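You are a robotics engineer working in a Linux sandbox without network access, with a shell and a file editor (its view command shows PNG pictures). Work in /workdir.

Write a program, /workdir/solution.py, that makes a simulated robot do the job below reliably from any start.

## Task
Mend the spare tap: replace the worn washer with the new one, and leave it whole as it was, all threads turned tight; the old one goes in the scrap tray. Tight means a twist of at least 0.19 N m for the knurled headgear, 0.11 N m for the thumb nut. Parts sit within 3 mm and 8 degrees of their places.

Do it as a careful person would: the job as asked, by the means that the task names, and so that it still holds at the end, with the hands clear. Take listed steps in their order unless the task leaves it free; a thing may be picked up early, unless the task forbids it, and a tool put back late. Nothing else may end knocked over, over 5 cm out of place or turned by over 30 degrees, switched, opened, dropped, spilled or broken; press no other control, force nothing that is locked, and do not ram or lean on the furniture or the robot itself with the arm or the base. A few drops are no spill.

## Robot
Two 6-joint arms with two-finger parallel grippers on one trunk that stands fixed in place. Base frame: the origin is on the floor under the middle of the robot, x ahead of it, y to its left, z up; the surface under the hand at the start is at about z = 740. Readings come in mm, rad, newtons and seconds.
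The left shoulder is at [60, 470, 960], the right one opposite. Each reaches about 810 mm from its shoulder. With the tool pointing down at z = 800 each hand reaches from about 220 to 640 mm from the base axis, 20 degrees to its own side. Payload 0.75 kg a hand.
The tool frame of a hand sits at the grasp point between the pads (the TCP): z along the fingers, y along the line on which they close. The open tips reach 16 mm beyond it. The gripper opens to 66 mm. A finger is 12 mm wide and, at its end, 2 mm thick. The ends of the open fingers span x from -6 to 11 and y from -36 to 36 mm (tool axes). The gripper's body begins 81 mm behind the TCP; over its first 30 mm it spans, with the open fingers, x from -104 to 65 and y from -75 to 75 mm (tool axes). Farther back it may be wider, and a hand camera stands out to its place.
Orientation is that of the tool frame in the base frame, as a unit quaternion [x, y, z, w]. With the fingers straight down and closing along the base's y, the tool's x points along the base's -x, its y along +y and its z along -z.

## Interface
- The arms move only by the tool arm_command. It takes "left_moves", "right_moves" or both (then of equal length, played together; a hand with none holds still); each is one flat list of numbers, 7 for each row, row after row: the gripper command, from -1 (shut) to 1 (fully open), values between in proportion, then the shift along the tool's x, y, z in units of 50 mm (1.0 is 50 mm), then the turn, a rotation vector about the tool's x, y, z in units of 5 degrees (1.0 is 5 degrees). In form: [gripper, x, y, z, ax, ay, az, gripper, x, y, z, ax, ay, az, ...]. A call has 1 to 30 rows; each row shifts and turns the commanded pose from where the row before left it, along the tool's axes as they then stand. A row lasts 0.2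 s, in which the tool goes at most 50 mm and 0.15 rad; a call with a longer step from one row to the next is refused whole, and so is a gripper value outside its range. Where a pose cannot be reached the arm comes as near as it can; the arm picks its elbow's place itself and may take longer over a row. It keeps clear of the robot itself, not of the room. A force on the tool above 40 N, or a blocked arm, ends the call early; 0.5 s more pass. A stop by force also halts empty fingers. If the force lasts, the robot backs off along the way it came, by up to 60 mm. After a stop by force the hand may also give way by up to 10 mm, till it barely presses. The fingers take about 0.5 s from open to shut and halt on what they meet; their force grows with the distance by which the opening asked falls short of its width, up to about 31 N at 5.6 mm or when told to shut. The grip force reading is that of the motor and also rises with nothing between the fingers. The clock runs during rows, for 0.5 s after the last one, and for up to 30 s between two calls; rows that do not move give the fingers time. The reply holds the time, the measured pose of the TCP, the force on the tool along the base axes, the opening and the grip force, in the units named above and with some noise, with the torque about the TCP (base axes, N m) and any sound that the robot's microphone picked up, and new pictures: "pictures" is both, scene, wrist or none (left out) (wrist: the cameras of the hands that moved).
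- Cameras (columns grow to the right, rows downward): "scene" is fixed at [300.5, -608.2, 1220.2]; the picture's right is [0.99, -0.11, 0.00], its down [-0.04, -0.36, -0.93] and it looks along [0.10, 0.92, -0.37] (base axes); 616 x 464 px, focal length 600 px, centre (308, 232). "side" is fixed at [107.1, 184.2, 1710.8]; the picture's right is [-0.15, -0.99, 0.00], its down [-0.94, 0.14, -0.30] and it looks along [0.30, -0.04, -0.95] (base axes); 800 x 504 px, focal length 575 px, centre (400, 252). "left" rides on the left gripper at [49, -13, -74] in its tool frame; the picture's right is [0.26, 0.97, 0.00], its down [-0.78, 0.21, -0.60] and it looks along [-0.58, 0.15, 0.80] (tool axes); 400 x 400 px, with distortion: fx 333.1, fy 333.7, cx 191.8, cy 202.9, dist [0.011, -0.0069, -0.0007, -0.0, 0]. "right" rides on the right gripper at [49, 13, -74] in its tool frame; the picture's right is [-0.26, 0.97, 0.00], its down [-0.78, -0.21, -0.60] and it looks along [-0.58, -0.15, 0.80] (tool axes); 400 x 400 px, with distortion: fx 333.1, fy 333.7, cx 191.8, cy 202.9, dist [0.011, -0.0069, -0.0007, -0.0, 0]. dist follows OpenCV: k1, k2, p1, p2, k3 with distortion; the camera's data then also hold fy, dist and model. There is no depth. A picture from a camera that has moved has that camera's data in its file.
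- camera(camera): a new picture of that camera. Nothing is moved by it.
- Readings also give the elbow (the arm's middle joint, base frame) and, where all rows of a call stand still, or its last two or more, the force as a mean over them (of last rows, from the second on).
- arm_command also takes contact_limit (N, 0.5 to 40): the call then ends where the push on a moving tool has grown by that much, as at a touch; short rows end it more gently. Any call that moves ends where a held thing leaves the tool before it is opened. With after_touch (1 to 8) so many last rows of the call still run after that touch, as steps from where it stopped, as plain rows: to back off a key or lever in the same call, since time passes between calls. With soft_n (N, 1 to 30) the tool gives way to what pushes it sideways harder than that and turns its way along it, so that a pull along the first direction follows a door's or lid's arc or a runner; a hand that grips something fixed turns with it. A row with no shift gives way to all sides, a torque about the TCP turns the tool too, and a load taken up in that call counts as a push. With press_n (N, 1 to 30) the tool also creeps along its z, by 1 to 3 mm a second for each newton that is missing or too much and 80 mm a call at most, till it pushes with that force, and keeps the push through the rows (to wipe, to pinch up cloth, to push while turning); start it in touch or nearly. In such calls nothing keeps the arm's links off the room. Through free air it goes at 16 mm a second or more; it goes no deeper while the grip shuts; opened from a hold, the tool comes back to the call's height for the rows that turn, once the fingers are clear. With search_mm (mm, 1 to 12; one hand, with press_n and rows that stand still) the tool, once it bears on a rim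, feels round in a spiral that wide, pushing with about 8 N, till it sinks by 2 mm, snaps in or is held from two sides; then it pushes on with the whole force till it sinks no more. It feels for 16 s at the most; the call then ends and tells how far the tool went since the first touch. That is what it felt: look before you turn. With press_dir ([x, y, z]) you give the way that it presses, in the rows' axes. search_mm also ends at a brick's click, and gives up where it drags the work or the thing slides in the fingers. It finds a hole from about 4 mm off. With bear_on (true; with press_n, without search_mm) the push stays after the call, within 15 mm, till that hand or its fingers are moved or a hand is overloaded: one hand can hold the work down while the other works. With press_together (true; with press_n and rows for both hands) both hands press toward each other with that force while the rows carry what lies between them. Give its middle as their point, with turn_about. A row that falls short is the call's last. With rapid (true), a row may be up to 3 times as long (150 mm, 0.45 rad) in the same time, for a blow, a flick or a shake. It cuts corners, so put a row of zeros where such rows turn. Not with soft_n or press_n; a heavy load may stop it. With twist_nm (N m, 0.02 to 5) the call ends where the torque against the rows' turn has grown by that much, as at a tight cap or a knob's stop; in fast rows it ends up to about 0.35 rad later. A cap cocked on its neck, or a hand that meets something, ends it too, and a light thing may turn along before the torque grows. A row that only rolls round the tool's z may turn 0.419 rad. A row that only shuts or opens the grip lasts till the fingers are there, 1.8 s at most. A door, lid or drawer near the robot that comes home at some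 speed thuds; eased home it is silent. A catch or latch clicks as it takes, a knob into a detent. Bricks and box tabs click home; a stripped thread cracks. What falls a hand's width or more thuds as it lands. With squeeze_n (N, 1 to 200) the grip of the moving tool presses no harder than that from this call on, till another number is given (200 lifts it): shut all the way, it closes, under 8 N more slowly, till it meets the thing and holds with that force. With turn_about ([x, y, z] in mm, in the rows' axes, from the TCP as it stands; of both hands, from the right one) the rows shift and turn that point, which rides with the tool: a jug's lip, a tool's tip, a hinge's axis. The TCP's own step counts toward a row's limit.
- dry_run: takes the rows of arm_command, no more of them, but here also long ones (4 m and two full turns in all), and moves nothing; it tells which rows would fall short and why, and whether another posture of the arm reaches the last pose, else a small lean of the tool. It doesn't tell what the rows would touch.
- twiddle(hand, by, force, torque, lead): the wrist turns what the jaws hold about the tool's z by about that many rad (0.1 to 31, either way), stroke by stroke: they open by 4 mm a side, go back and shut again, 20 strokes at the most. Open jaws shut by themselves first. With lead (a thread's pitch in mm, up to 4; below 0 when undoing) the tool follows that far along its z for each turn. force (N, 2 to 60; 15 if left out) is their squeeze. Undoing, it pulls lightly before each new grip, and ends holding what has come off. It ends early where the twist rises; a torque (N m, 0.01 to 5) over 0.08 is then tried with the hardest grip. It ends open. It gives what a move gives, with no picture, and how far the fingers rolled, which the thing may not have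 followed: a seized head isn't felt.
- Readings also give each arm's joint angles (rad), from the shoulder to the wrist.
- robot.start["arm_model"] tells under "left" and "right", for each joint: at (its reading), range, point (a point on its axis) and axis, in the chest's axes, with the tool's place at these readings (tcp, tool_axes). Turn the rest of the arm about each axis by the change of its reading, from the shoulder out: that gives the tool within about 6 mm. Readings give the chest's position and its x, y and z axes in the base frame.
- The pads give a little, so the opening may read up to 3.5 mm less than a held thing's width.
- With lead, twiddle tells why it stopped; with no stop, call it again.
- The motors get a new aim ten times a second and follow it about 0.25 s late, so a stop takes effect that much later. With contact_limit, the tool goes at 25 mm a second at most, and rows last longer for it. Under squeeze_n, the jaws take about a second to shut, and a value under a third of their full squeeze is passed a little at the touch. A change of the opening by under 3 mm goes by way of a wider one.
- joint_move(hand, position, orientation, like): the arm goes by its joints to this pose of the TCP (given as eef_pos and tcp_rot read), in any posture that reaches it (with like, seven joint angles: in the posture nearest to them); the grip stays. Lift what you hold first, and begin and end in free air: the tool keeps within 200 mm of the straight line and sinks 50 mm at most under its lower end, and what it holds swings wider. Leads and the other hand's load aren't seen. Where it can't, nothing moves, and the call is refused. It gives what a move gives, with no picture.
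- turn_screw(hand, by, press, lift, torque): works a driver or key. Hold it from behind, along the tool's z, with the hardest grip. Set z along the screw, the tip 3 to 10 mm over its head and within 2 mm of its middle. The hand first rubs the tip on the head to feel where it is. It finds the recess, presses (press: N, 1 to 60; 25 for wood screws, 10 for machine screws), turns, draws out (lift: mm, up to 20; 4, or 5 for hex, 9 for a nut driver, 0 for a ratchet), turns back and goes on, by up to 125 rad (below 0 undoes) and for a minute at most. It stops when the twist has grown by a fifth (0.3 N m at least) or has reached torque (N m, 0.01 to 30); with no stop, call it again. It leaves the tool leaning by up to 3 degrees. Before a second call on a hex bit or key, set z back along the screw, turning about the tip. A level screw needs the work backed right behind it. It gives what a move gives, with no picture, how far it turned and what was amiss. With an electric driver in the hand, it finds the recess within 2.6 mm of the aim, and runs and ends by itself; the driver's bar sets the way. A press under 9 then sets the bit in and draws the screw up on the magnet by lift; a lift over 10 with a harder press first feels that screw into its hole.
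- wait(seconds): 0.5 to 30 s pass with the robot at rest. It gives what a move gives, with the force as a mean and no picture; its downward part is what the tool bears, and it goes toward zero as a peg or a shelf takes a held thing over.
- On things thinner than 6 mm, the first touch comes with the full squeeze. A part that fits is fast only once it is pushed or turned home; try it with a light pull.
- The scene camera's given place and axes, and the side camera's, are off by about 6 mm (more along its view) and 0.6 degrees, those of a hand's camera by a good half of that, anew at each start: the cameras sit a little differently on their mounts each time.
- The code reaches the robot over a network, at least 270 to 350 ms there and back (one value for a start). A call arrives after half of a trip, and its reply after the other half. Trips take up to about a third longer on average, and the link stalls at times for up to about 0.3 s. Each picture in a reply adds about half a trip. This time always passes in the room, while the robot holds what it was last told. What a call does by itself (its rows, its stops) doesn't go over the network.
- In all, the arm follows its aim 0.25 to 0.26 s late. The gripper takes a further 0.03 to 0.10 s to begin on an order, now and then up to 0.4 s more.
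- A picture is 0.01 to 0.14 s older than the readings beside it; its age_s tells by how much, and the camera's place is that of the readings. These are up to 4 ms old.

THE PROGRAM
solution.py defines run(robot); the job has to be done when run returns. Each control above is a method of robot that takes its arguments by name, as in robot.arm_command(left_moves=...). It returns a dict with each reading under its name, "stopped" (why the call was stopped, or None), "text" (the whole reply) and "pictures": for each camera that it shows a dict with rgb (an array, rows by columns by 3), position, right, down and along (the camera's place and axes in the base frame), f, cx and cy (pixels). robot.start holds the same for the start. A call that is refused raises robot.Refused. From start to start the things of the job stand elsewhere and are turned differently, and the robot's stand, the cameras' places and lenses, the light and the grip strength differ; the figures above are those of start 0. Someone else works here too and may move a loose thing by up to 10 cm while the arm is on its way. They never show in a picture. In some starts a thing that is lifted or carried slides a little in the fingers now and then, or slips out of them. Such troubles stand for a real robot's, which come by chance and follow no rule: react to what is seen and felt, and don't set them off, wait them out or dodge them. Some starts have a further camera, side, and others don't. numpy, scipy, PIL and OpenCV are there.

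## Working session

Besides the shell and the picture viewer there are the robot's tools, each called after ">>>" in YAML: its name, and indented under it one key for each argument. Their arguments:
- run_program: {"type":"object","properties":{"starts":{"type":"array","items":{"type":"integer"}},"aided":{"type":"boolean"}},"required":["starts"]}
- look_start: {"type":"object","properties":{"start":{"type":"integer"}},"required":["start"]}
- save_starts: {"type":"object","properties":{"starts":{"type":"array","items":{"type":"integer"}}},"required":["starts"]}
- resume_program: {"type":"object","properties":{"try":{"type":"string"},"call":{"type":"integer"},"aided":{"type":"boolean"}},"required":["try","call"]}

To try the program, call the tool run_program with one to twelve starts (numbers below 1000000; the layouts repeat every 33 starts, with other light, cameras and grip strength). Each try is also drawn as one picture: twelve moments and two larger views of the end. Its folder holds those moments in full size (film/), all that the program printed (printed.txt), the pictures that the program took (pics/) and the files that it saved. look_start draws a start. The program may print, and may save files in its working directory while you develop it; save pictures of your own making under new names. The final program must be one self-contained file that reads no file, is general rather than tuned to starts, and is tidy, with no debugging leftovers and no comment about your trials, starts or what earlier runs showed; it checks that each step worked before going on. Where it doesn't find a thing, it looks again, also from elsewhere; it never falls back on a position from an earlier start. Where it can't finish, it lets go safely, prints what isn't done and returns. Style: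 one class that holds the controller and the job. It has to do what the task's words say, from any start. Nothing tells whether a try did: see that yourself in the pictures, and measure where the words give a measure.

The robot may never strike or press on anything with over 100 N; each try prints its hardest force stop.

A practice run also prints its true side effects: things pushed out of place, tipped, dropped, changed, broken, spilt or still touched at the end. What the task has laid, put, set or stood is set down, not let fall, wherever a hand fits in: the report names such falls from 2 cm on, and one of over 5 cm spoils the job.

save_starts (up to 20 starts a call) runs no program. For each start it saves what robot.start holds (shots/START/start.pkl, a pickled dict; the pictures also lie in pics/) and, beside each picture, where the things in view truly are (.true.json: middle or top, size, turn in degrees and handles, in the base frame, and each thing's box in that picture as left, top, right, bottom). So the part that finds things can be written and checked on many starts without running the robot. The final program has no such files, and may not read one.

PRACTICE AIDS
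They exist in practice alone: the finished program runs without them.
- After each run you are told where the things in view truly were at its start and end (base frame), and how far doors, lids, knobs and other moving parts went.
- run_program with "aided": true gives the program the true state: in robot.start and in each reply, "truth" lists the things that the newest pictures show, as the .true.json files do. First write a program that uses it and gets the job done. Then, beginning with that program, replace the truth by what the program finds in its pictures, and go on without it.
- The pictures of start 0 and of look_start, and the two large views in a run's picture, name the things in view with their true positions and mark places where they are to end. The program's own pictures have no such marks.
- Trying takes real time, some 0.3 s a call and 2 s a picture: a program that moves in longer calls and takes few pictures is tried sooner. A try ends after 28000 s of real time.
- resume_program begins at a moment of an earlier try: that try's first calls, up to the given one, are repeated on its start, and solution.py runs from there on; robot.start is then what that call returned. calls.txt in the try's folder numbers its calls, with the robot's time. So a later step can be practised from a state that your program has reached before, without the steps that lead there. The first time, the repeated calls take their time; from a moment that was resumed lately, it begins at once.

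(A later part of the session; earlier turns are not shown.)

```bash
cd /workdir && cat dev/job.py
```

```text
from see import *


def hand_points(opening):
    """Points on the open fingers, the gripper's body, its camera and the wrist, in the tool's frame."""
    fingers = [block((-2 - 0.34 * back, 9 + 0.24 * back), np.outer((-1, 1), (opening / 2, opening / 2 + 3 + 0.42 * back)).ravel(),
                     (FINGERTIP - back,)) for back in range(0, 91, 10)]
    body = block(np.linspace(-104, 65, 12), np.linspace(-75, 75, 11), (-81, -111))
    wrist = block(np.linspace(-50, 50, 5), np.linspace(-50, 50, 5), (-135, -160, -185, -210))
    return np.vstack(fingers + [body, wrist, block((40, 60, 80), (-35, -13, 10), (-68,))])


class TapMender:
    def __init__(self, robot):
        self.robot = robot
        self.arms = {side: self.read_arm(side, model) for side, model in robot.start["arm_model"].items()}
        self.arm = self.arms["left"]
        self.take_in(robot.start)
        for arm in self.arms.values():
            arm.aim = arm.joints.copy()
        self.tap_guess, self.camera_mount, self.wood = np.eye(4), np.eye(4), WOOD
        self.tap_sights, self.finger_sights = [], []
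        self.mounted = ["worn washer", "headgear", "bell", "handle", "nut"]
        self.places, self.stood, self.upset = {}, {}, set()
        self.cluttered, self.false_leads, self.tried_grasps, self.tried_places = [], [], [], []
        self.held, self.in_hand, self.held_width = None, None, 0.0
        self.handle_yaw = 0.0
        self.cells = block(np.arange(100, 800, 5.0), np.arange(-400, 550, 5.0), (BENCH,)).reshape(190, 140, 3)
        self.bare, self.papered = np.zeros((2, 190, 140), bool)

    # ---- kinematics

    def read_arm(self, side, model):
        chest = frame(self.robot.start["chest position"], square(self.robot.start["chest axes"]))
        axes = np.array(model["axis"])[MOVING] @ chest[:3, :3].T
        return SimpleNamespace(
            side=side, at=np.array(model["at"])[MOVING], limits=np.array(model["range"])[MOVING],
            points=carry(chest, np.array(model["point"])[MOVING]), axes=axes / np.linalg.norm(axes, axis=1, keepdims=True),
            tool=chest @ frame(model["tcp"], square(model["tool_axes"])), grip=1.0, stick=STICK.copy(), errors=np.zeros(15))

    def forward(self, joints, arm=None):
        """The tool's pose and Jacobian at these joint angles."""
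        arm = arm or self.arm
        pose, axes, points = np.eye(4), [], []
        for axis, point, angle in zip(arm.axes, arm.points, joints - arm.at):
            axes.append(pose[:3, :3] @ axis)
            points.append(carry(pose, point))
            spin = turn(axis * angle)
            pose = pose @ frame(point - spin @ point, spin)
        pose = pose @ arm.tool
        return pose, np.vstack([np.cross(axes, pose[:3, 3] - points).T, np.transpose(axes)])

    def inverse(self, pose, seed, arm=None):
        joints = np.array(seed, float)
        for _ in range(50):
            reached, jacobian = self.forward(joints, arm)
            step = np.linalg.lstsq(jacobian, gap(pose, reached), rcond=None)[0]
            joints += step * min(1, 0.3 / (abs(step).max() + 1e-12))
            if abs(step).max() < 1e-6:
                joints[5] = wrap(joints[5])
                return joints
        return None

    def true_tool(self, joints, errors):
        """errors: five joint offsets, the bench's height, the camera's mount (six), the tap's x, y and yaw."""
        return raised(self.forward(joints + np.r_[0, errors[:5]])[0], errors[5])

    def tool(self):
        return self.true_tool(self.arm.joints, self.arm.errors)

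    def tap(self, errors=None):
        errors = self.arm.errors if errors is None else errors
        return nudged(self.tap_guess, np.r_[errors[12:14], 0, 0, 0, errors[14]])

    def on_axis(self, height):
        return self.tap()[:3, 3] + UP * height

    def ground(self, point):
        """The height of what things rest on at a point: the tap's base plate, or else the bench."""
        x, y, _ = carry(np.linalg.inv(self.tap()), point)
        return BENCH + 5 * (-30 < x < 95 and abs(y) < 45)

    def bearing(self, point):
        return np.arctan2(*(point - self.arm.points[1])[1::-1])

    def outward(self, pose, distance):
        return frame(turn(UP * self.bearing(pose[:3, 3])) @ [distance, 0, 0]) @ pose

    def joints_for(self, pose):
        """The joint readings that put the tool at a pose, or None if it is out of reach."""
        arm = self.arm
        offsets, bearing = np.r_[0, arm.errors[:5]], self.bearing(pose[:3, 3])
        seed = np.r_[-bearing, 0.5, 1.3, 0, 1.3, wrap(yaw_of(pose) - bearing)]
        joints = self.inverse(raised(pose, -arm.errors[5]), seed)
        if joints is None or (joints - offsets < arm.limits[:, 0] + 0.03).any() or (joints - offsets > arm.limits[:, 1] - 0.03).any():
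            return None
        return joints - offsets

    # ---- motion

    def call(self, name, **arguments):
        try:
            reply = getattr(self.robot, name)(**arguments)
        except self.robot.Refused as refusal:
            self.arm.aim = self.arm.joints + SAG
            raise Setback(f"the robot refused an order ({refusal})") from None
        if "left_eef_pos" in reply:
            self.take_in(reply)
        return reply

    def take_in(self, reply):
        self.now = reply
        for side, arm in self.arms.items():
            pose = frame(reply[side + "_eef_pos"], Rotation.from_quat(reply[side + "_tcp_rot"]).as_matrix())
            read = np.array(reply[side + "_joint angles"])[MOVING]
            solved = self.inverse(pose, read, arm)
            arm.joints = read if solved is None or abs(solved - read).max() > 0.02 else solved
            arm.width, arm.torque = reply[side + "_width"], reply[side + "_torque"][2]

    def rows_to(self, aim, speed=240):
        """Rows that lead the commanded pose along a straight line to that of these joint angles."""
        start = self.arm.aim
        first, last = self.forward(start)[0], self.forward(aim)[0]
        way = last[:3, 3] - first[:3, 3]
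        count = int(np.ceil(max(np.linalg.norm(way) / (speed * 0.2), abs(aim - start).sum() / 0.14, 1e-6)))
        rows, here = [], first
        for share in np.arange(1, count + 1) / count:
            there = frame(first[:3, 3] + way * share, self.forward(start + (aim - start) * share)[0][:3, :3])
            step = np.linalg.inv(here) @ there
            rows.append(np.r_[self.arm.grip, step[:3, 3] / 50, np.degrees(turn_of(step[:3, :3])) / 5])
            here = there
        self.arm.aim = aim
        return rows

    def still(self, count):
        return [np.r_[self.arm.grip, np.zeros(6)]] * count

    def play(self, rows, **options):
        """Runs rows; False if they were cut short."""
        arm = self.arm
        for first in range(0, len(rows), 30):
            reply = self.call("arm_command", **{arm.side + "_moves": np.ravel(rows[first:first + 30]).tolist()}, **options)
            cut = bool(reply["stopped"]) or any("out of reach" in key for key in reply)
            if cut:
                arm.aim = arm.joints + SAG
            if self.held and arm.width < self.held_width - 4:
                name, self.held, self.held_width = self.held, self.held if arm.width > 3 else None, arm.width
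                raise Setback(f"the {name} slipped in the fingers")
            if cut:
                return False
        return True

    def drive(self, joints, speed=240, free=True):
        """Pushes each joint through its friction to its goal and then takes the push off, so that it stays there.
        In free air, what is left of the way tells where the motors really aim, and how much friction they have.
        Where a touch is expected, returns False if the arm was stopped."""
        arm = self.arm
        change = joints - arm.joints
        way = np.clip(change / 0.001, -1, 1)
        push = way * arm.stick * np.where(abs(change) > 0.02, SLIDE / STICK, 1)
        rows = self.rows_to(arm.joints + SAG + push) + self.rows_to(joints + SAG + push, speed)
        done = self.play(rows + self.still(2) + self.rows_to(joints + SAG))
        if free and not done:
            raise Setback("the arm was stopped on its way")
        if free:
            left, band = joints - arm.joints, STICK + 0.01
            arm.aim = arm.aim - 0.3 * left.clip(-0.01, 0.01) - 0.8 * (left - left.clip(-band, band))
            arm.stick = np.clip(arm.stick + 0.1 * left.clip(-0.01, 0.01) * way, 0.6 * STICK, 1.5 * STICK)
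        return done

    def move(self, pose, speed=240, free=True):
        joints = self.joints_for(pose)
        if joints is None:
            raise Setback("a place is out of reach")
        return self.drive(joints, speed, free)

    def miss(self, pose):
        """How far the foot of what is held (or else the fingertips) is from where a tool pose wants it."""
        point = frame(self.in_hand[:3, 3] if self.held else UP * 10)
        return gap(pose @ point, self.tool() @ point)

    def trim(self, pose, free=True):
        """Makes a small move with the shoulder and the wrist alone, at the price of a slight lean."""
        miss, tool = self.miss(pose), self.tool()
        if lean_of(tool) > 0.6:
            return self.move(pose, 30, free)
        lever = tool[:3, :3] @ (self.in_hand[:3, 3] if self.held else UP * 10)
        jacobian = self.forward(self.arm.joints + np.r_[0, self.arm.errors[:5]])[1]
        jacobian[:3] += np.cross(jacobian[3:].T, lever).T
        change = np.zeros(6)
        change[FINE] = np.linalg.solve(jacobian[[0, 1, 2, 5]][:, FINE], miss[[0, 1, 2, 5]] * [1, 1, abs(miss[2]) > 0.8, 1])
        return self.drive(self.arm.joints + change, 30, free)

    def settle(self, pose, across=0.6, along=1.5, tries=5):
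        for _ in range(tries):
            miss = self.miss(pose)
            if np.linalg.norm(miss[:3]) > 8.5 or np.hypot(*miss[3:5]) > 0.022:
                self.move(pose, 100)
            elif np.hypot(*miss[:2]) > across or abs(miss[2]) > along or abs(miss[5]) > 0.025:
                self.trim(pose)
            else:
                return

    def sink(self, pose):
        """Goes down towards a pose in short steps, until something holds the hand up; returns the height that is left."""
        for height in np.arange(0, -self.miss(pose)[2], 3.5)[::-1]:
            step = raised(pose, height)
            for lag in (1.5, 2.5, 2.5, 2.5):
                if self.miss(step)[2] < -lag and not self.trim(step, free=False):
                    return -self.miss(pose)[2]
            if self.miss(step)[2] < -2.5:
                break
        return -self.miss(pose)[2]

    def clear_height(self):
        """The height of the TCP at which the fingers and their load pass over the tap and the loose parts."""
        top = max([85] + [PARTS[name].seat + height_of(name) for name in self.mounted])
        return top + (22 if self.held else 12) + max(FINGERTIP, np.linalg.norm(self.in_hand[:3, 3]) if self.held else 0)

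    def move_above(self, pose, height, speed=240):
        """Goes to a height over a pose, a little nearer to the shoulder if the arm is too short for that."""
        poses = [self.outward(at_height(pose, height), -inward) for inward in range(0, 31, 10)]
        self.move(next((near for near in poses if self.joints_for(near) is not None), poses[0]), speed)

    def travel(self, pose):
        """Goes up, across and down to a pose."""
        here, height = self.tool(), max(self.clear_height(), pose[2, 3] - BENCH)
        if apart(here[:3, 3], pose[:3, 3]) > 12 or abs(gap(pose, here)[3:]).max() > 0.2:
            if here[2, 3] < BENCH + self.clear_height() - 4:
                self.move_above(here, self.clear_height())
            if pose[2, 3] < BENCH + height - 1:
                self.move_above(pose, height)
        self.move(pose)

        self.arm.grip = float(np.clip(2 * opening / OPEN - 1, -1, 1))
        if opening:
            self.held = None
        self.play(self.still(2))

    def roll(self, angle, step=0.41, **options):
        """Rolls the tool about its own axis, anticlockwise from above; False if it was stopped."""
        count = int(abs(angle) / step) + 1
        self.arm.aim = self.arm.aim + np.r_[np.zeros(5), angle]
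        return self.play([np.r_[self.arm.grip, np.zeros(5), -np.degrees(angle / count) / 5]] * count + self.still(1), **options)

    # ---- looking

    def look(self):
        arm = self.arm
        view = make_view(self.call("camera", camera=arm.side)["pictures"][arm.side])
        view.joints, view.width = arm.joints.copy(), arm.width
        view.mount = np.linalg.inv(self.forward(view.joints)[0]) @ view.given
        return self.placed(view)

    def placed(self, view):
        """Sets a view's colours and camera pose by the newest calibration."""
        view.smooth = balanced(view.raw, self.wood)
        view.maps = colour_maps(view)
        view.camera = nudged(view.mount, self.arm.errors[6:12])
        view.pose = self.true_tool(view.joints, self.arm.errors) @ view.camera
        view.blocked = finger_depths(view, view.camera, view.width)
        return view

    def look_at_load(self):
        """Takes a picture, sees in it whether the held part has slid down in the fingers, and masks that part."""
        view, shape = self.look(), SHAPES[self.held]
        narrowed = self.held_width < PARTS[self.held].width - 4
        poses = [self.in_hand @ frame(-UP * slide) for slide in range(70 if narrowed else 24)]
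        scores = [likeness(view, np.linalg.inv(pose) @ view.camera, shape) for pose in poses]
        if max(scores) > max(0.45 if narrowed else 0.6, scores[0] + 0.17):
            self.in_hand = poses[np.argmax(scores)]
        screen(view, shape, self.tool() @ self.in_hand)
        return view

    def grip_is_deep(self):
        size = PARTS[self.held]
        return self.held_width > size.width - 4 and self.in_hand[2, 3] < size.hold + 9

    def sweep(self, reach, height, bearings):
        """Tool poses that look down on the bench from a given distance and bearings from the shoulder."""
        for bearing in bearings:
            out, slope = np.array([np.cos(bearing), np.sin(bearing), 0]), 0.21
            along, right = out * np.sin(slope) - UP * np.cos(slope), np.cross(UP, out)
            camera = frame(self.arm.points[1] + reach * out, np.c_[right, np.cross(along, right), along])
            yield at_height(camera, height) @ np.linalg.inv(self.camera_mount)

    def pictures(self, poses):
        for pose in poses:
            if self.joints_for(pose) is not None:
                self.travel(pose)
                yield self.look_at_load() if self.held else self.look()

    def spot(self, view, name, false_leads=()):
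        """The best sighting, in one picture, of a loose thing on the bench or on the tap's base plate."""
        screen(view, self.tap_shape()[2:], self.tap())
        for other, pose in self.places.items():
            may_hold_it = other == "tray" and name != "bell"
            if other != name and not may_hold_it and likeness(view, np.linalg.inv(pose) @ view.pose, SHAPES[other]) > 0.6:
< truncated lines 300-637 >
...sed(pose, -2)) > 20:
            raise Setback(f"something is in the way of the {name}")
        standing = self.tool() @ self.in_hand
        self.places[name] = upright(np.r_[standing[:2, 3], place[2]], yaw_of(standing))
        self.set_grip(PARTS[name].opening)
        self.move(raised(self.tool(), 30), 80)

    def stand(self, place, yaw):
        self.stood[self.held] = place
        self.travel(self.carrying(place + UP * 35, yaw))
        self.let_down(place, yaw)

    def look_past(self, place, yaw):
        """A picture, past the held part and on its way, of the place where it is to stand."""
        pose = self.gripping(self.held, place, yaw, self.wanted_lean(self.held))
        asides = [at_height(pose @ frame([45, side, -140]), max(self.clear_height(), 170)) for side in (-80, 50)]
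        here = self.tool()[:3, 3]
        self.travel(min(asides, key=lambda aside: (self.joints_for(aside) is None, apart(aside[:3, 3], here))))
        view = self.look_at_load()
        screen(view, self.tap_shape(), self.tap())
        return view

    def stand_on_bench(self):
        for _ in range(5):
            place, yaw = self.free_place(self.held)
            view = self.look_past(place, yaw)
            pixels = project(view, self.cells[apart(self.cells, place) < radius_of(self.held) + 10])
            pixels = pixels[inside(view, pixels) & np.isinf(sample(view.blocked, pixels, 0))]
            if (sample(view.maps["wood"], pixels) < 0.3).sum() < 8:
                return self.stand(place, yaw)
            self.cluttered.append(place)
        raise Setback("there is no room on the bench")

    def stand_on(self, base, level):
        """Stands the held part on the middle of a loose thing, after a look at whether that is still there."""
        place = self.places[base][:3, 3] + UP * level
        choices = [(cost, self.carrying(place, yaw)) for cost, yaw in self.rolls(place)]
        yaw = yaw_of(self.roomiest(choices, self.heights(base), PARTS[self.held].opening)[1])
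        if not self.stayed(base, self.look_past(place, yaw)):
            raise Setback(f"the {base} is not where it was seen")
        self.stand(self.places[base][:3, 3] + UP * level, yaw)

    def set_aside(self):
        """The flat handle goes on top of the nut, where the fingers can reach down past it."""
        if self.held != "handle":
            self.stand_on_bench()
        elif "nut" in self.places and np.linalg.norm(self.places["nut"][:3, 3] - self.stood["nut"]) < 11:
            self.stand_on("nut", height_of("nut"))
        else:
            self.stand_on_bench()
            self.fetch("nut")
            self.stand_on_bench()
            raise Setback("the nut had left its place")

    def scrap(self):
        """Stands the worn washer in the scrap tray and sees that it is there."""
        if "tray" not in self.places:
            self.search("tray")
        if lean_of(self.in_hand) < self.wanted_lean("worn washer") - 0.25:
            self.stand_on_bench()
            raise Setback("the worn washer needs a grip that reaches farther")
        self.stand_on("tray", 4)
        middle = self.places["tray"][:3, 3]
        above = self.gripping("worn washer", middle, self.bearing(middle), self.wanted_lean("worn washer"))
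        self.travel(at_height(above @ frame([25, 0, -120]), 175))
        view = self.look()
        tray = draw(view, np.linalg.inv(self.places["tray"]) @ view.pose, SHAPES["tray"])[0] >= 0
        if view.maps["green"][tray].sum() < 100:
            del self.places["worn washer"]
            raise Setback("the worn washer is not in the tray")

    # ---- work on the tap

    def facing(self, roll=0.0):
        return self.bearing(self.tap()[:3, 3]) + roll

    def inspect(self, name):
        """Looks at a part on the tap from above; returns its sighting."""
        size, shape = PARTS[name], SHAPES["spindle" if name == "headgear" else name]
        self.travel(downward(self.on_axis(self.clear_height()), self.facing(-0.5)) @ frame([12, 0, 0]))
        view = self.look()
        self.recentre(view)
        if "washer" in name:
            seat = self.on_axis(size.seat)
            hole = project(view, seat + lathe((3, 0)))
            return SimpleNamespace(pose=upright(seat), score=sample(view.maps[shape[0][0]], hole).mean(), rise=0)
        doubt = np.r_[0.4, 0.4, 4, 1e-5, 1e-5, 0.15 if name == "handle" else 1e-5]
        starts = [upright(self.on_axis(size.seat + rise), yaw_of(rest)) for rise in (0, 6, 12) for rest in rests(name)[0]]
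        start = max(starts, key=lambda pose: likeness(view, np.linalg.inv(pose) @ view.pose, shape))
        seen = fit_shape(view, shape, start, doubt, view.pose, (8, 4, 2))
        seen.rise = seen.pose[2, 3] - BENCH - size.seat
        return seen

    def square_yaw(self):
        """The turn of the spindle's square on the tap, from three sides."""
        scores = 0
        for roll in (-1.1, -0.5, 0.1):
            self.travel(downward(self.on_axis(168), self.facing(roll)))
            scores += square_scores(self.look(), self.on_axis(PARTS["headgear"].seat))
        return SQUARE_TURNS[scores.argmax()]

    def reach_for(self, name, foot, yaw):
        """Comes down on a part of the tap with open fingers."""
        grasp = self.gripping(name, self.on_axis(foot), yaw, self.wanted_lean(name))
        self.set_grip(PARTS[name].opening)
        self.travel(at_height(grasp, self.clear_height()))
        self.settle(raised(grasp, 25), 1.2, 3, 3)
        self.move(grasp, 80)
        self.settle(grasp, 0.8, 1.5, 4)

    def roll_back(self, name, roll):
        """Lets go of a threaded part and rolls the wrist to an angle, with the fingers around it."""
        self.set_grip(PARTS[name].opening)
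        tool = self.tool()
        if apart(tool[:3, 3], self.on_axis(0)) > 4.5:
            self.settle(downward(self.on_axis(tool[2, 3] - BENCH), yaw_of(tool)), 2, 3, 3)
        self.roll(roll - self.arm.joints[5])

    def regrip(self, name, foot, roll):
        self.roll_back(name, roll)
        grasp = self.gripping(name, self.on_axis(foot), self.facing(roll))
        self.settle(downward(grasp[:3, 3], yaw_of(self.tool())), 1.0, 1.8, 3)
        self.close_on(name, upright(self.on_axis(foot), yaw_of(self.tool())))

    def comes_up(self):
        """Pulls lightly; True if the held part follows."""
        before = self.tool()
        for height in (7.5, 9.5, 11.5):
            self.trim(raised(before, height), free=False)
            if self.tool()[2, 3] > before[2, 3] + 3.5:
                return True
        self.drive(self.arm.joints.copy(), free=False)
        return False

    def unscrew(self, name, rise):
        size, thread = PARTS[name], PARTS[name].thread
        self.reach_for(name, size.seat + rise, self.facing(-STROKE / 2))
        for _ in range(2 * int(thread.length / thread.pitch * 2 * np.pi / STROKE) + 4):
            self.regrip(name, size.seat + min(rise, thread.length), -STROKE / 2)
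            if rise >= thread.length and self.comes_up():
                return
            self.roll(STROKE)
            rise += thread.pitch * STROKE / (2 * np.pi)
        raise Setback(f"the {name} does not come undone")

    def take_from_tap(self, name):
        size, seen = PARTS[name], self.inspect(name)
        if seen.score < 0.3:
            raise Setback(f"the {name} is not seen on the tap")
        if size.thread:
            self.unscrew(name, seen.rise if seen.rise > 1.5 else 0)
        else:
            yaw = self.facing()
            if name == "handle":
                self.handle_yaw = yaw_of(seen.pose)
                yaw += wrap(self.handle_yaw - yaw, np.pi / 2)
            self.reach_for(name, size.seat, yaw)
            self.close_on(name, upright(self.on_axis(size.seat), yaw_of(seen.pose)))
        self.draw_out()
        self.mounted.remove(name)

    def draw_out(self):
        """Lifts the held part straight up until it is free of the tap."""
        yaw, foot = yaw_of(self.tool()), (self.tool() @ self.in_hand)[2, 3] - BENCH
        top = PARTS[self.held].entry + 10
        for height in np.linspace(foot, top, int(max(top - foot, 0) / 14) + 2)[1:]:
            pose = self.carrying(self.on_axis(height), yaw)
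            self.move(pose, 50)
            if np.hypot(*self.miss(pose)[:2]) > 2:
                self.trim(pose)
            if self.miss(pose)[2] > 12:
                raise Setback(f"the {self.held} sticks")

    def goes_on(self, yaw, offset):
        """Lowers the held part on to the tap; True if it gets down to its seat, or catches on its thread."""
        size = PARTS[self.held]
        end = size.seat + (size.thread.length if size.thread else 0)
        self.settle(self.carrying(self.on_axis(size.entry + 7) + offset, yaw), across=1)
        if self.sink(self.carrying(self.on_axis(end - 5) + offset, yaw)) > 12:
            return False
        if size.thread:
            self.roll(-STROKE / 2 - self.arm.joints[5], twist_nm=0.15)
        return not (size.thread and self.comes_up())

    def offer(self, name):
        """Brings the held part on to the tap, trying places around the middle if it does not go on at once."""
        yaw = self.facing({"nut": STROKE / 2, "headgear": STROKE / 2 - 0.8}.get(name, 0))
        if name in ("handle", "headgear"):
            yaw += wrap(self.handle_yaw - yaw_of(self.carrying(np.zeros(3), yaw) @ self.in_hand), np.pi / 2)
        self.travel(self.carrying(self.on_axis(PARTS[name].entry + 22), yaw))
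        self.recentre(self.look_at_load())
        if not self.grip_is_deep():
            raise Setback(f"the {name} has slid too far in the fingers")
        for offset in ((0, 0), (1.2, 0), (-1.2, 0), (0, 1), (0, -1), (2.4, 0), (-2.4, 0)):
            if self.goes_on(yaw, turn(UP * yaw) @ np.r_[offset, 0]):
                return
            self.draw_out()
            self.roll(wrap(yaw - self.facing()) - self.arm.joints[5])
        raise Setback(f"the {name} does not go on")

    def tighten(self, name):
        """Turns on in small steps until the twist, less the wrist's own friction, is well above what is asked."""
        size = PARTS[name]
        self.roll_back(name, 1.5)
        idle = []
        for _ in range(4):
            self.roll(-0.05)
            idle.append(self.arm.torque)
        self.regrip(name, size.seat, self.arm.joints[5] - 0.05)
        start, twists = self.tool()[:3, 3], [0]
        for _ in range(14):
            self.roll(-0.06)
            twists.append(self.arm.torque - np.mean(idle[1:]))
            if min(twists[-2:]) > 1.6 * size.thread.tight or apart(self.tool()[:3, 3], start) > 2:
                break
        return np.convolve(twists, [0.5, 0.5]).max() > 1.2 * size.thread.tight

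    def screw_home(self, name, rise):
        """Long quick strokes at first; towards the end slow ones, each short enough for one call with its twist stop."""
        size, thread = PARTS[name], PARTS[name].thread
        for _ in range(int(thread.length / thread.pitch * 2 * np.pi / STROKE) + 10):
            stroke, step = (STROKE, 0.41) if rise > 1.5 * thread.pitch else (3.4, 0.12)
            self.regrip(name, size.seat + max(rise, 0), stroke / 2)
            free = self.roll(-stroke, step, twist_nm=0.15) and apart(self.tool()[:3, 3], self.on_axis(0)) < 5
            rise -= thread.pitch * (stroke / 2 - self.arm.joints[5]) / (2 * np.pi)
            if (not free or rise < -thread.pitch) and self.tighten(name):
                return
        raise Setback(f"the {name} does not come tight")

    def put_on(self, name):
        size = PARTS[name]
        if self.held:
            self.set_aside()
        if name in self.mounted:
            self.take_off(name)
        if name == "handle":
            self.handle_yaw = self.square_yaw()
        self.fetch(name)
        if not self.grip_is_deep() or lean_of(self.in_hand) > (0.6 if "washer" in name else 0.1):
            raise Setback(f"the {name} needs a better grip")
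        self.offer(name)
        self.mounted.append(name)
        if size.thread:
            self.screw_home(name, size.thread.length - 0.8 * size.thread.pitch)
        self.set_grip(size.opening)
        self.move(raised(self.tool(), 20), 60)
        seen = self.inspect(name)
        if seen.score < 0.3 or abs(seen.rise) > 4:
            raise Setback(f"the {name} is not seated")

    def take_off(self, name):
        if name in self.mounted:
            self.take_from_tap(name)
        elif not self.held:
            self.fetch(name)
        if name == "worn washer":
            self.scrap()
        else:
            self.set_aside()

    # ---- the job

    def back_off(self):
        """Lets go of what is part of the tap, and lifts the hand clear."""
        if self.held and self.held not in self.mounted:
            self.look_at_load()
        elif self.arm.grip == -1:
            self.set_grip(PARTS[self.held].opening if self.held else 50)
        self.move_above(self.tool(), max(self.clear_height(), self.tool()[2, 3] - BENCH), 80)

    def recover(self, name):
        """Gets the hand clear after a setback, and looks whether a part that has left the fingers is on the tap."""
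        self.upset.add(name)
        self.back_off()
        if name and not self.held and name not in self.places:
            self.mounted = [other for other in self.mounted if other != name] + [name]
            if self.inspect(name).score < 0.3:
                self.mounted.remove(name)

    def persist(self, step, name=None):
        self.false_leads, self.tried_grasps, self.tried_places = [], [], []
        for attempt in range(14):
            try:
                if attempt:
                    self.recover(name)
                return step(name) if name else step()
            except (Setback, np.linalg.LinAlgError) as trouble:
                print(f"Setback: {trouble}.")
        raise Setback("a step keeps failing")

    def empty_hand(self):
        self.back_off()
        if self.held:
            self.stand_on_bench()

    def withdraw(self):
        with suppress(Setback):
            self.persist(self.empty_hand)
        with suppress(Setback):
            self.set_grip(OPEN)
            self.travel(downward(self.arm.points[1] + [290, -150, 100], 0))

    def mend(self):
        steps = [("finding the tap", self.get_bearings, None)]
        steps += [(f"taking off the {name}", self.take_off, name) for name in reversed(self.mounted)]
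        steps += [(f"fitting the {name}", self.put_on, name) for name in ["new washer"] + self.mounted[1:]]
        try:
            while steps:
                self.persist(*steps[0][1:])
                steps.pop(0)
            print("The tap is mended.")
        except Setback as trouble:
            print(f"Stopped because {trouble}. Not done: {', '.join(step[0] for step in steps)}.")
        self.withdraw()


def run(robot):
    TapMender(robot).mend()
```

```bash
cd /workdir && sed -n 296,640p dev/job.py
```

```text
        screen(view, self.tap_shape()[2:], self.tap())
        for other, pose in self.places.items():
            may_hold_it = other == "tray" and name != "bell"
            if other != name and not may_hold_it and likeness(view, np.linalg.inv(pose) @ view.pose, SHAPES[other]) > 0.6:
                screen(view, SHAPES[other], pose)
        sightings = [seen for poses in rests(name, name in self.upset) for seen in locate(view, shape_of(name, poses[0]), poses)]
        if name in self.places:
            sightings.append(refit(view, name, self.places[name], 1.5, (10, 6, 3, 2)))
        for seen in sightings:
            points = carry(seen.pose, points_of(name))
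            towards = view.pose[:3, 3] - points.mean(0)
            seen.pose = frame(towards / towards[2] * max(self.ground(points.mean(0)) - points[:, 2].min(), 0)) @ seen.pose
            seen.score -= (0.12 if name == "bell" else 0.05) * lying(seen.pose)
            seen.score -= 0.2 * sum(apart(seen.pose[:3, 3], lead) < 25 for lead in false_leads)
        return max([seen for seen in sightings if self.on_bench(seen.pose[:3, 3])] + [NOTHING], key=lambda seen: seen.score)

    def search(self, name):
        """Looks over the whole bench, and closely around the tap, for a loose thing."""
        best, above = NOTHING, self.on_axis(max(self.clear_height(), 175))
        rounds = [self.sweep(*sweep, self.facing(np.array([0, 0.28, -0.28, -0.56, 0.56]))) for sweep in SWEEPS]
        rounds.insert(1, [downward(above, self.facing(roll)) @ frame([65, 0, 0]) for roll in (-2.3, -0.75, 0.75, 2.3)])
        self.places.pop(name, None)
        for poses, enough in zip(rounds, (0.72, 0.72, 0.62, 0.45)):
            for view in self.pictures(poses):
                self.chart(view)
                best = max(best, self.spot(view, name, self.false_leads), key=lambda sighting: sighting.score)
                if best.score > 0.8:
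                    break
            if best.score > enough:
                self.places[name] = best.pose
                return
            self.upset.add(name)
        raise Setback(f"the {name} is nowhere to be seen")

    def stayed(self, name, view):
        """Brings the place of a loose thing up to date from a picture; True if it is about where it was."""
        seen = self.spot(view, name)
        change = gap(seen.pose, self.places[name])
        near = abs(change[:3]).max() < 10 and abs(wrap(change[5], np.pi / 2)) * shows_turn(name, seen.pose) < 0.3
        if seen.score < (0.45 if near else 0.6):
            self.false_leads.append(self.places[name][:3, 3])
            self.search(name)
            return False
        self.places[name] = seen.pose
        return near

    def tap_shape(self):
        stack = [(None, points + UP * PARTS[name].seat) for name in self.mounted for _, points in SHAPES[name]]
        return SHAPES["body"] + stack

    def recentre(self, view):
        """Shifts the tap to where a picture from close by shows it."""
        camera, fingertips = np.linalg.inv(self.tap()) @ view.pose, np.linalg.inv(view.camera) @ frame(UP * 25)
        fit = fit_pose(view, camera, np.r_[3, 3, 3, 0.004, 0.004, 0.004], plate_edges, (8, 5, 3, 2))
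        if fit and fit.count > 30 and fit.share > 0.9:
            error = gap(self.tap() @ fit.pose @ fingertips, view.pose @ fingertips)[:2]
            self.arm.errors[12:14] -= 0.5 * error.clip(-2, 2)

    # ---- getting one's bearings

    def calibrate(self):
        """Finds the errors of the joint readings and the camera's mount, and the tap's pose, from all sights so far."""
        doubt = np.r_[np.radians([1, 1, 3.5, 3.5, 3.5]), 8, 4, 4, 4, np.radians([0.3] * 3), 60, 60, 0.3]

        def residuals(x):
            errors = x * doubt
            to_tap = np.linalg.inv(self.tap(errors))
            return np.concatenate(
                [x] + [weight @ gap(to_tap @ self.true_tool(view.joints, errors) @ nudged(view.mount, errors[6:12]), pose)
                       for view, pose, weight in self.tap_sights]
                + [weight @ gap(nudged(view.mount, errors[6:12]), pose) for view, pose, weight in self.finger_sights])
        result = least_squares(residuals, least_squares(residuals, self.arm.errors / doubt, max_nfev=10).x,
                               loss="soft_l1", f_scale=2, max_nfev=20)
        self.arm.errors = result.x * doubt
        return np.sqrt(np.mean(result.fun ** 2))

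    def sight_tap(self, view, tap, doubt, reaches):
        """Fits the camera's pose to the base plate of a tap at about this pose."""
        fit = fit_pose(view, np.linalg.inv(tap) @ view.pose, doubt * np.r_[1, 1, 1, 0.004, 0.004, 0.004], plate_edges, reaches)
        if fit and fit.count > 40 and fit.share > 0.75:
            return (view, *weighed(view, fit, np.r_[0.3, 0.3, 0.3, np.radians([0.06] * 3)]))

    def sight_fingers(self, view):
        reaches = (8, 3, 2) if self.finger_sights else (35, 20, 8, 3, 2)
        fit = fit_pose(view, view.camera, np.r_[4, 4, 4, np.radians([0.3] * 3)], finger_edges, reaches)
        if fit and fit.count > 30 and fit.share > 0.7:
            return (view, *weighed(view, fit, np.r_[0.3, 0.3, 0.3, np.radians([0.5] * 3)]))

    def find_tap(self):
        """Looks over the bench until the tap shows, and calibrates roughly on it; returns the pictures."""
        survey = []
        for reach, height in SWEEPS:
            views = list(self.pictures(self.sweep(reach, height, np.radians([-20, -34, -48, -62, -76]))))
            survey += views
            self.wood = wood_colour(survey)
            for view in map(self.placed, views):
                for seen in locate(view, SHAPES["tap"], rests("tap")[0])[:2]:
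                    sight = self.sight_tap(view, seen.pose, 30, (14, 8, 5, 3, 2))
                    if sight and likeness(view, sight[1], SHAPES["tap"]) > 0.55:
                        self.tap_guess = upright(seen.pose[:3, 3], yaw_of(seen.pose))
                        self.tap_sights.append(sight)
            if self.tap_sights:
                self.calibrate()
                return survey
        raise Setback("the tap is nowhere to be seen")

    def study_tap(self, yaw, back, height):
        """Takes one calibration picture of the tap's base plate and of the fingers."""
        self.travel(self.tap() @ downward(UP * height, np.radians(yaw)) @ frame([back, 0, 0]))
        view = self.look()
        reaches = (20, 10, 5, 3, 2) if len(self.tap_sights) < 5 else (10, 5, 3, 2)
        self.tap_sights += filter(None, [self.sight_tap(view, self.tap(), reaches[0] / 2, reaches)])
        self.finger_sights += filter(None, [self.sight_fingers(view)])
        self.calibrate()
        return view

    def get_bearings(self):
        self.arm = self.arms["right"]
        self.move(downward(self.arm.points[1] + [190, 70, 140], 0.3))
        self.arm = self.arms["left"]
        self.camera_mount = self.look().mount
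        self.tap_sights, self.finger_sights, self.arm.errors = [], [], np.zeros(15)
        survey = self.find_tap()
        views = survey + [self.study_tap(*pose) for pose in (
            (-20, 40, 250), (0, 30, 215), (0, 90, 185), (0, 70, 260), (60, 20, 220), (-60, 70, 200), (-120, 20, 220),
            (-90, 110, 185), (-170, 10, 200), (-45, 0, 195))]
        self.tap_sights = list(filter(None, [self.sight_tap(self.placed(view), self.tap(), 3, (5, 3, 2)) for view in views]))
        if len(self.tap_sights) < 8 or not self.finger_sights or self.calibrate() > 2:
            raise Setback("the pictures of the tap do not agree")
        for view in map(self.placed, survey):
            self.chart(view)
        for name in ("tray", "new washer"):
            best = max((self.spot(view, name) for view in survey), key=lambda sighting: sighting.score)
            if best.score > 0.7:
                self.places[name] = best.pose
            else:
                self.search(name)

    # ---- room on the bench

    def on_map(self, points):
        return (points[:, :2] - self.cells[0, 0, :2]) / 5

    def on_bench(self, point):
        """Whether a point is within reach and has bare wood near it."""
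        return apart(point, self.arm.points[1]) < 680 and self.bare[apart(self.cells, point) < 80].sum() > 200

    def chart(self, view):
        """Notes where a picture shows bare wood, and where paper."""
        pixels = project(view, self.cells)
        seen = inside(view, pixels)
        self.bare |= seen & (sample(view.maps["wood"], pixels) > 0.5) & np.isinf(sample(view.blocked, pixels, 0))
        self.papered |= seen & (sample(view.maps["pale"] * (1 - view.maps["dark"]), pixels) > 0.5)

    def heights(self, without):
        """A map of how high things may stand on the bench: 0 where bare wood was seen."""
        sheet = ndimage.binary_opening(ndimage.binary_closing(self.papered & ~self.bare, iterations=2), iterations=5)
        heights = np.where(self.bare, 0, 50) + sheet * np.minimum(14 * ndimage.distance_transform_edt(sheet), 250)
        heights[self.cells[..., 0] < 210] = 100
        for place in self.cluttered:
            heights = np.maximum(heights, 50 * (apart(self.cells, place) < 35))
        if without in self.places:
            heights[apart(self.cells, self.places[without][:3, 3]) < radius_of(without) + 12] = 0
        things = [(self.tap_shape(), self.tap())] + [(SHAPES[name], pose) for name, pose in self.places.items() if name != without]
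        known = np.zeros(sheet.shape)
        for points in (carry(pose, points) for shape, pose in things for _, points in shape):
            hull = cv2.convexHull(np.rint(self.on_map(points)).astype(np.int32))
            known = np.maximum(known, cv2.fillConvexPoly(np.zeros(sheet.shape), hull, points[:, 2].max() - BENCH))
        return np.where(known > 0, known, heights)

    def roomiest(self, choices, heights, opening):
        """Of some (cost, tool pose) choices, the cheapest, counting against each its lack of room and of reach."""
        points, heights = hand_points(opening), ndimage.maximum_filter(heights, 3)
        ranked = []
        for cost, pose in choices:
            hand = carry(pose, points)
            below = sample(heights, self.on_map(hand), 0)
            depth = (np.where(below > 0, below + 8, -0.06 * points[:, 2]) + BENCH - hand[:, 2]).clip(0)
            ranked.append((cost + 2 * depth.max() + 0.03 * (depth ** 2).sum(), pose))
        best = (np.inf, None)
        for cost, pose in sorted(ranked, key=lambda choice: choice[0]):
            if cost < best[0] and self.joints_for(pose) is not None:
                for spare, penalty in ((5, 15), (30, 0)):
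                    if self.joints_for(self.outward(at_height(pose, self.clear_height()), spare)) is not None:
                        best = min(best, (cost + penalty, pose), key=lambda choice: choice[0])
        if best[1] is None:
            raise Setback("a place is out of reach")
        return best

    def rolls(self, point):
        """The yaws that the tool can take at a point, each with its cost."""
        return [(3 * abs(roll), self.bearing(point) + roll) for roll in np.radians(np.arange(-150, 151, 15))]

    def settings(self, place, heights):
        """The tool poses that set the held part down at a place, each with its cost and that of gripping the part again.
        A fallen part that cannot be stood up from its present grip is laid so that the next grip will do."""
        name, rolls = self.held, self.rolls(place)
        later = self.roomiest([(cost, self.gripping(name, place, yaw)) for cost, yaw in rolls], heights, OPEN)[0]
        for cost, yaw in rolls:
            pose = self.carrying(place, yaw)
            tilt = np.cross(UP, (pose @ self.in_hand)[:3, 2])
            with suppress(Setback):
                if np.linalg.norm(tilt) > 0.5:
                    laid = upright(place, np.arctan2(-tilt[0], tilt[1])) @ resting(name, [0, np.pi / 2, 0])
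                    around = carry(laid, lathe(*[(30, z) for z in np.linspace(-15, height_of(name) + 15, 8)]))
                    later = self.roomiest(self.side_grasps(name, laid, STEEPEST), heights, OPEN)[0]
                    later += 1000 * (sample(heights, self.on_map(around), 0) > 0).mean()
                yield cost + later, pose

    def free_place(self, name):
        """A bare piece of bench near the tap, with room to grip the held part again, and the tool's yaw to stand it there."""
        heights = self.heights(name)
        room = 5 * ndimage.distance_transform_edt(heights == 0) - radius_of("handle")
        reach = apart(self.cells, self.arm.points[1])
        costs = 0.2 * apart(self.cells, self.tap()[:3, 3]) + (35 - room).clip(0) + (abs(reach - 385) - 85).clip(0)
        costs += sum(40 * (apart(self.cells, place) < 40) for place in self.tried_places)
        costs[(room < 10) | (reach > 620)] = np.inf
        options = []
        while len(options) < 20 and np.isfinite(costs.min()):
            cell = np.unravel_index(costs.argmin(), costs.shape)
            place = self.cells[cell]
            with suppress(Setback):
                cost, pose = self.roomiest(self.settings(place, heights), heights, PARTS[name].opening)
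                options.append((costs[cell] + cost, pose, place))
            costs[apart(self.cells, place) < 25] = np.inf
        if not options:
            raise Setback("there is no room on the bench")
        _, pose, place = min(options, key=lambda option: option[0])
        self.tried_places.append(place)
        return place, yaw_of(pose)

    # ---- handling

    def gripping(self, name, place, yaw, lean=0.0):
        """The tool pose that grips a part whose foot is at a place, as deep as the fingertips have room."""
        size = PARTS[name]
        lowest = self.ground(place) + FINGERTIP + 1 + 3 * abs(lean)
        if size.thread and name in self.mounted:
            lowest = BENCH + size.thread.lowest
        pads = np.r_[place[:2], max(place[2] + size.hold, lowest) - 10]
        return downward(pads, yaw) @ frame(axes=turn([0, -lean, 0])) @ frame([-size.ahead, 0, -10])

    def carrying(self, place, yaw):
        """The tool pose that stands the held part at a place, or lays it there if the hand cannot lean far enough."""
        tool = np.linalg.inv(self.in_hand)
        lean = lean_of(tool)
        steepest = np.interp(tool[2, 0] / (np.sin(lean) + 1e-9), (-1, 0, 1), LEANS)
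        if lean > steepest:
            tilt = lean - steepest if lean < steepest + 0.4 else max(lean - steepest, np.pi / 2)
            tool = resting(self.held, np.cross(UP, tool[:3, 2]) * tilt / np.sin(lean)) @ tool
        return upright(place, yaw - yaw_of(tool)) @ tool

    def close_on(self, name, pose):
        self.set_grip(0)
        in_hand = np.linalg.inv(self.tool()) @ pose
        by_its_ends = abs(in_hand[1, 2]) > 0.7
        if abs(self.arm.width - (height_of(name) if by_its_ends else PARTS[name].width)) > 4:
            self.set_grip(PARTS[name].opening)
            raise Setback(f"the fingers missed the {name}")
        self.held, self.in_hand, self.held_width = name, in_hand, self.arm.width

    def wanted_lean(self, name):
        """Parts are gripped from straight above, but the worn washer with the tool leaning out if the tray is far off."""
        far = apart(self.places.get("tray", self.tap())[:3, 3], self.arm.points[1]) if name == "worn washer" else 0
        return np.radians(np.clip((far - 465) / 3.5, 0, 30))

    def top_grasps(self, name, pose):
        """The grasps of a standing part, each with its cost."""
        for cost, yaw in self.rolls(pose[:3, 3]):
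            if name == "handle":
                yaw += wrap(yaw_of(pose) - yaw, np.pi / 2)
            for lean in np.radians(np.arange(-20, 51, 10)):
                extra = abs(lean - self.wanted_lean(name)) * (30 if "washer" in name else 330)
                yield cost + extra, self.gripping(name, pose[:3, 3], yaw, lean)

    def side_grasps(self, name, pose, least=-STEEPEST):
        """The grasps across a fallen part; the more they lean towards its top, the better it can be stood up.
        Where there is no room for these, a short part can be taken by its ends."""
        size, ways = PARTS[name], [(0, 0, -1), (10, np.pi, 1)]
        if height_of(name) < size.opening - 15:
            ways += [(120, np.pi / 2, -1), (120, -np.pi / 2, -1)]
        place = carry(pose, UP * size.waist) - UP * (size.hold - 10)
        for cost, angle, sign in ways:
            for lean in np.arange(STEEPEST, least - 0.01, -STEEPEST / 5):
                yield cost + 100 * (STEEPEST - lean), self.gripping(name, place, yaw_of(pose) + angle, sign * lean)

    def best_grasp(self, name):
        """The best grasp of a loose part; one that was tried before counts for less."""
        grasps = self.side_grasps if lying(self.places[name]) else self.top_grasps
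        choices = [(cost + 25 * sum(alike(pose, tried) for tried in self.tried_grasps), pose)
                   for cost, pose in grasps(name, self.places[name])]
        self.tried_grasps.append(self.roomiest(choices, self.heights(name), PARTS[name].opening)[1])
        return self.tried_grasps[-1]

    def approach(self, name):
        """Opens the hand over a loose part, looking for it anew on the way; returns the grasp in the part's frame."""
        self.set_grip(OPEN)
        if name not in self.places:
            self.search(name)
        for _ in range(5):
            expected, grasp = self.places[name], self.best_grasp(name)
            self.travel(grasp @ frame([15, 0, -65]))
            if self.stayed(name, self.look()):
                change = wrap(yaw_of(self.places[name]) - yaw_of(expected), np.pi / 2) * shows_turn(name, expected)
                self.places[name] = upright(self.places[name][:3, 3], change) @ frame(axes=expected[:3, :3])
                return np.linalg.inv(expected) @ grasp
        raise Setback(f"the {name} is not where it was seen")

    def fetch(self, name):
        """Picks a loose part up; puts it back if it slides in the fingers as it is lifted."""
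        relative = self.approach(name)
        self.set_grip(PARTS[name].opening)
        self.settle(raised(self.places[name] @ relative, height_of(name) + FINGERTIP + 6 - PARTS[name].hold), 1.5, 3, 3)
        self.move(self.places[name] @ relative, 80)
        view = self.look()
        seen = refit(view, name, self.places[name], 1, (12, 6, 3, 2))
        if seen.score < 0.5:
            raise Setback(f"the {name} is not between the fingers")
        self.settle(seen.pose @ relative, 0.8, 1.5, 4)
        self.close_on(name, seen.pose)
        closed = self.look()
        pose = refit(closed, name, seen.pose, 0.5, (5, 3, 2)).pose
        if name == "headgear" and not lying(pose):
            scores = square_scores(view, seen.pose[:3, 3]) + square_scores(closed, pose[:3, 3])
            pose = upright(pose[:3, 3], SQUARE_TURNS[scores.argmax()])
        self.in_hand = gripped = np.linalg.inv(self.tool()) @ pose
        with suppress(Setback):
            self.move(raised(self.tool(), 25), 80)
        if self.held:
            self.look_at_load()
            if lying(pose) or self.held_width > PARTS[name].width - 4 and self.in_hand[2, 3] < gripped[2, 3] + 7:
                del self.places[name]
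                return
            self.let_down(pose[:3, 3], yaw_of(self.tool()))
        raise Setback(f"the {name} slipped in the fingers")

    def let_down(self, place, yaw):
        """Lowers the held part until it stands at a place just below it, and lets go of it."""
        name, pose = self.held, self.carrying(place, yaw)
        if self.miss(pose)[2] < -12:
            self.move(raised(pose, 9), 60, free=False)
        if self.sink(raised(pose, -2)) > 20:
            raise Setback(f"something is in the way of the {name}")
        standing = self.tool() @ self.in_hand
        self.places[name] = upright(np.r_[standing[:2, 3], place[2]], yaw_of(standing))
```

```bash
cd /workdir && cat dev/geo.py dev/rec.py tools/ev.sh tools/lg.sh
```

```text
"""Mends the spare tap: strips it, swaps the washer and builds it up again, with the left hand and its camera.

Lengths are in mm and angles in rad. Poses are 4 x 4 matrices, in the base frame unless said otherwise.
"""
from contextlib import suppress
from functools import partial
from types import SimpleNamespace

import cv2
import numpy as np
from scipy import ndimage
from scipy.optimize import least_squares
from scipy.spatial.transform import Rotation

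BENCH = 740.0
UP = np.array([0.0, 0.0, 1.0])
OPEN = 66.0
FINGERTIP = 16.0
STROKE = np.radians(300)
STEEPEST = np.radians(44)  # the lean at which the gripper's body still clears the bench
LEANS = np.radians([50, 10, 44])  # the most that a loaded hand may lean: camera down, sideways, camera up
SWEEPS = ((390, 400), (300, 340), (430, 355))  # the camera's distance from the shoulder and its height, when searching

MOVING = [0, 1, 3, 4, 5, 6]  # the readings of the six joints that move
FINE = [1, 3, 4, 5]  # shoulder and wrist: enough for small corrections, and free of the elbow's stick-slip
SAG = np.array([0, -7, 2.5, 8, -4, -3]) / 1000  # the middle of the band within which a joint trails its aim
STICK = np.array([4, 13, 8.5, 1, 1, 4]) / 1000  # half that band for a joint at rest
SLIDE = np.array([3.5, 10, 6, 1, 1, 4]) / 1000  # and for one that moves


def part(seat, entry, hold, ahead, waist, width, opening, thread=None):
    """seat, entry: the height of its foot on the tap, and where it first meets the tap on its way down;
    hold, ahead: where the TCP stands above and behind its foot; waist: how far up it is gripped when it has fallen over;
    width, opening: of the fingers on it and around it."""
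    return SimpleNamespace(seat=seat, entry=entry, hold=hold, ahead=ahead, waist=waist, width=width, opening=opening,
                           thread=thread)


def threaded(pitch, length, tight, lowest):
    """tight: the twist that is asked for, in N m; lowest: the TCP's height at which the turning fingers clear the tap."""
    return SimpleNamespace(pitch=pitch, length=length, tight=tight, lowest=lowest)


PARTS = {
    "nut": part(136.5, 146, 17, 0.5, 8, 21.8, 36, threaded(1, 6.5, 0.11, 155.5)),
    "handle": part(124, 146, 3, 3, 6, 58, 66),
    "bell": part(78, 106, 20, 2, 15, 47.3, 66),
    "headgear": part(70, 97, 22, 0.5, 16, 37.2, 52, threaded(2, 6, 0.19, 98)),
    "worn washer": part(58, 78, 40, 2.5, 30, 10.5, 30),
    "new washer": part(58, 78, 40, 2.5, 30, 10.5, 30),
}


class Setback(Exception):
    """A step did not work."""


# ---- geometry

def turn(vector):
    return cv2.Rodrigues(np.asarray(vector, float))[0]


def turn_of(matrix):
    return Rotation.from_matrix(matrix).as_rotvec()


def frame(position=(0, 0, 0), axes=np.eye(3)):
    pose = np.eye(4)
    pose[:3, :3], pose[:3, 3] = axes, position
    return pose


def carry(pose, points):
    return np.asarray(points, float) @ pose[:3, :3].T + pose[:3, 3]


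def nudged(pose, step):
    return frame(pose[:3, 3] + step[:3], turn(step[3:]) @ pose[:3, :3])


def gap(pose, other):
    return np.r_[pose[:3, 3] - other[:3, 3], turn_of(pose[:3, :3] @ other[:3, :3].T)]


def alike(pose, other):
    return (abs(gap(pose, other)) < [8, 8, 8, 0.6, 0.6, 0.6]).all()


def square(axes):
    u, _, vt = np.linalg.svd(np.array(axes, float).T)
    return u @ vt


def upright(position, yaw=0.0):
    return frame(position, turn(UP * yaw))


def downward(position, yaw):
    return upright(position, yaw) @ np.diag([-1.0, 1.0, -1.0, 1.0])


def yaw_of(pose):
    return np.arctan2(-pose[0, 1], pose[1, 1])


def lean_of(pose):
    """How far a pose's z axis is from pointing straight down."""
    return np.arccos(np.clip(-pose[2, 2], -1, 1))


def lying(pose):
    return pose[2, 2] < 0.5


def raised(pose, height):
    return frame(UP * height) @ pose


def at_height(pose, height):
    return raised(pose, BENCH + height - pose[2, 3])


def apart(point, other):
    return np.linalg.norm((point - other)[..., :2], axis=-1)


def wrap(angle, period=2 * np.pi):
    return (angle + period / 2) % period - period / 2
from dbg2 import *
import glob
def run(robot):
    n=os.getcwd().split('start')[-1].split('_')[0]; clock=robot.start['clock']
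    special={'110':('055_start110/state_33.pkl','nut','take_off'),'103':('055_start103/state_268.pkl','headgear','put_on')}
    if n in special:
        state,name,step=special[n]
        e=Dev(robot,'/workdir/runs/'+state); e.take_in(robot.start); e.arm.aim=e.arm.joints+SAG; e.arm.grip=-1
        e.places.pop(name,None); e.mounted=[m for m in e.mounted if m!=name]
    else:
        c=[(abs(float(l.split()[1][:-2])-clock),l) for l in open(f'/workdir/runs/056_start{n}/log.txt') if 'MARK dropped' in l]
        w=min(c)[1].split(); name=' '.join(w[4:-1]); e=Dev(robot,f'/workdir/runs/056_start{n}/state_{w[-1]}.pkl'); e.take_in(robot.start)
        step='take_off' if name=='worn washer' else 'put_on'
    e.upset.add(name); e.topic=name; count=[0]; rec=e.recover
    def limited(n):
        count[0]+=1
        if count[0]>4 or e.k>k0+70: raise RuntimeError('enough')
        rec(n)
    e.recover=limited; k0=e.k
    try:
        e.persist(getattr(e,step),name); print('OK')
    except (Setback,RuntimeError) as t: print('FAILED',t)
    except Exception: e.say(traceback.format_exc()); print(traceback.format_exc()[-500:])
    print('calls',e.n,'looks',e.k)
#!/bin/bash
for d in "$@"; do echo -n "$(basename $d): "; grep -E "> offer|< goes_on|X (take_off|put_on|get_bear|withdraw)|> search|!!|Traceback" $d/log.txt | grep -v "torque grew" | sed -E 's/.*> offer (new )?/|/; s/.*goes_on True.*/T/; s/.*goes_on False.*/f/; s/^\[([0-9]+).*> search (.*)/search@\1(\2)/; s/^\[([0-9]+).*X [a-z_]+ (.*)/X@\1(\2)/; s/^\[([0-9]+).*!!(.{60}).*/!!@\1\2/' | tr '\n' ' '; tail -1 $d/printed.txt; done
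#!/bin/bash
# lg.sh run from_call to_call [extra exclude pattern]
awk -v a=$2 -v b=$3 '{n=substr($1,2)+0; if(n>=a&&n<=b)print}' runs/$1/log.txt | grep -vE "> (set_grip|settle|roll|close_on|has_slid|spot|comes_up|sink|free_place|best_grasp)|wanted_lean|< set_grip|MARK${4:+|$4}" | sed -E 's/ +/ /g; s/\[ /[/g; s/ \]/]/g; s/ F\[/ F[/; s/ j5 / j/; s/^\[([0-9]+) [0-9]+s\]/\1/' | sed -E 's/ l\[[^]]*\]> j/> j/; s/\] \[[^]]*\] </] </; s/· //' | cut -c1-150
```

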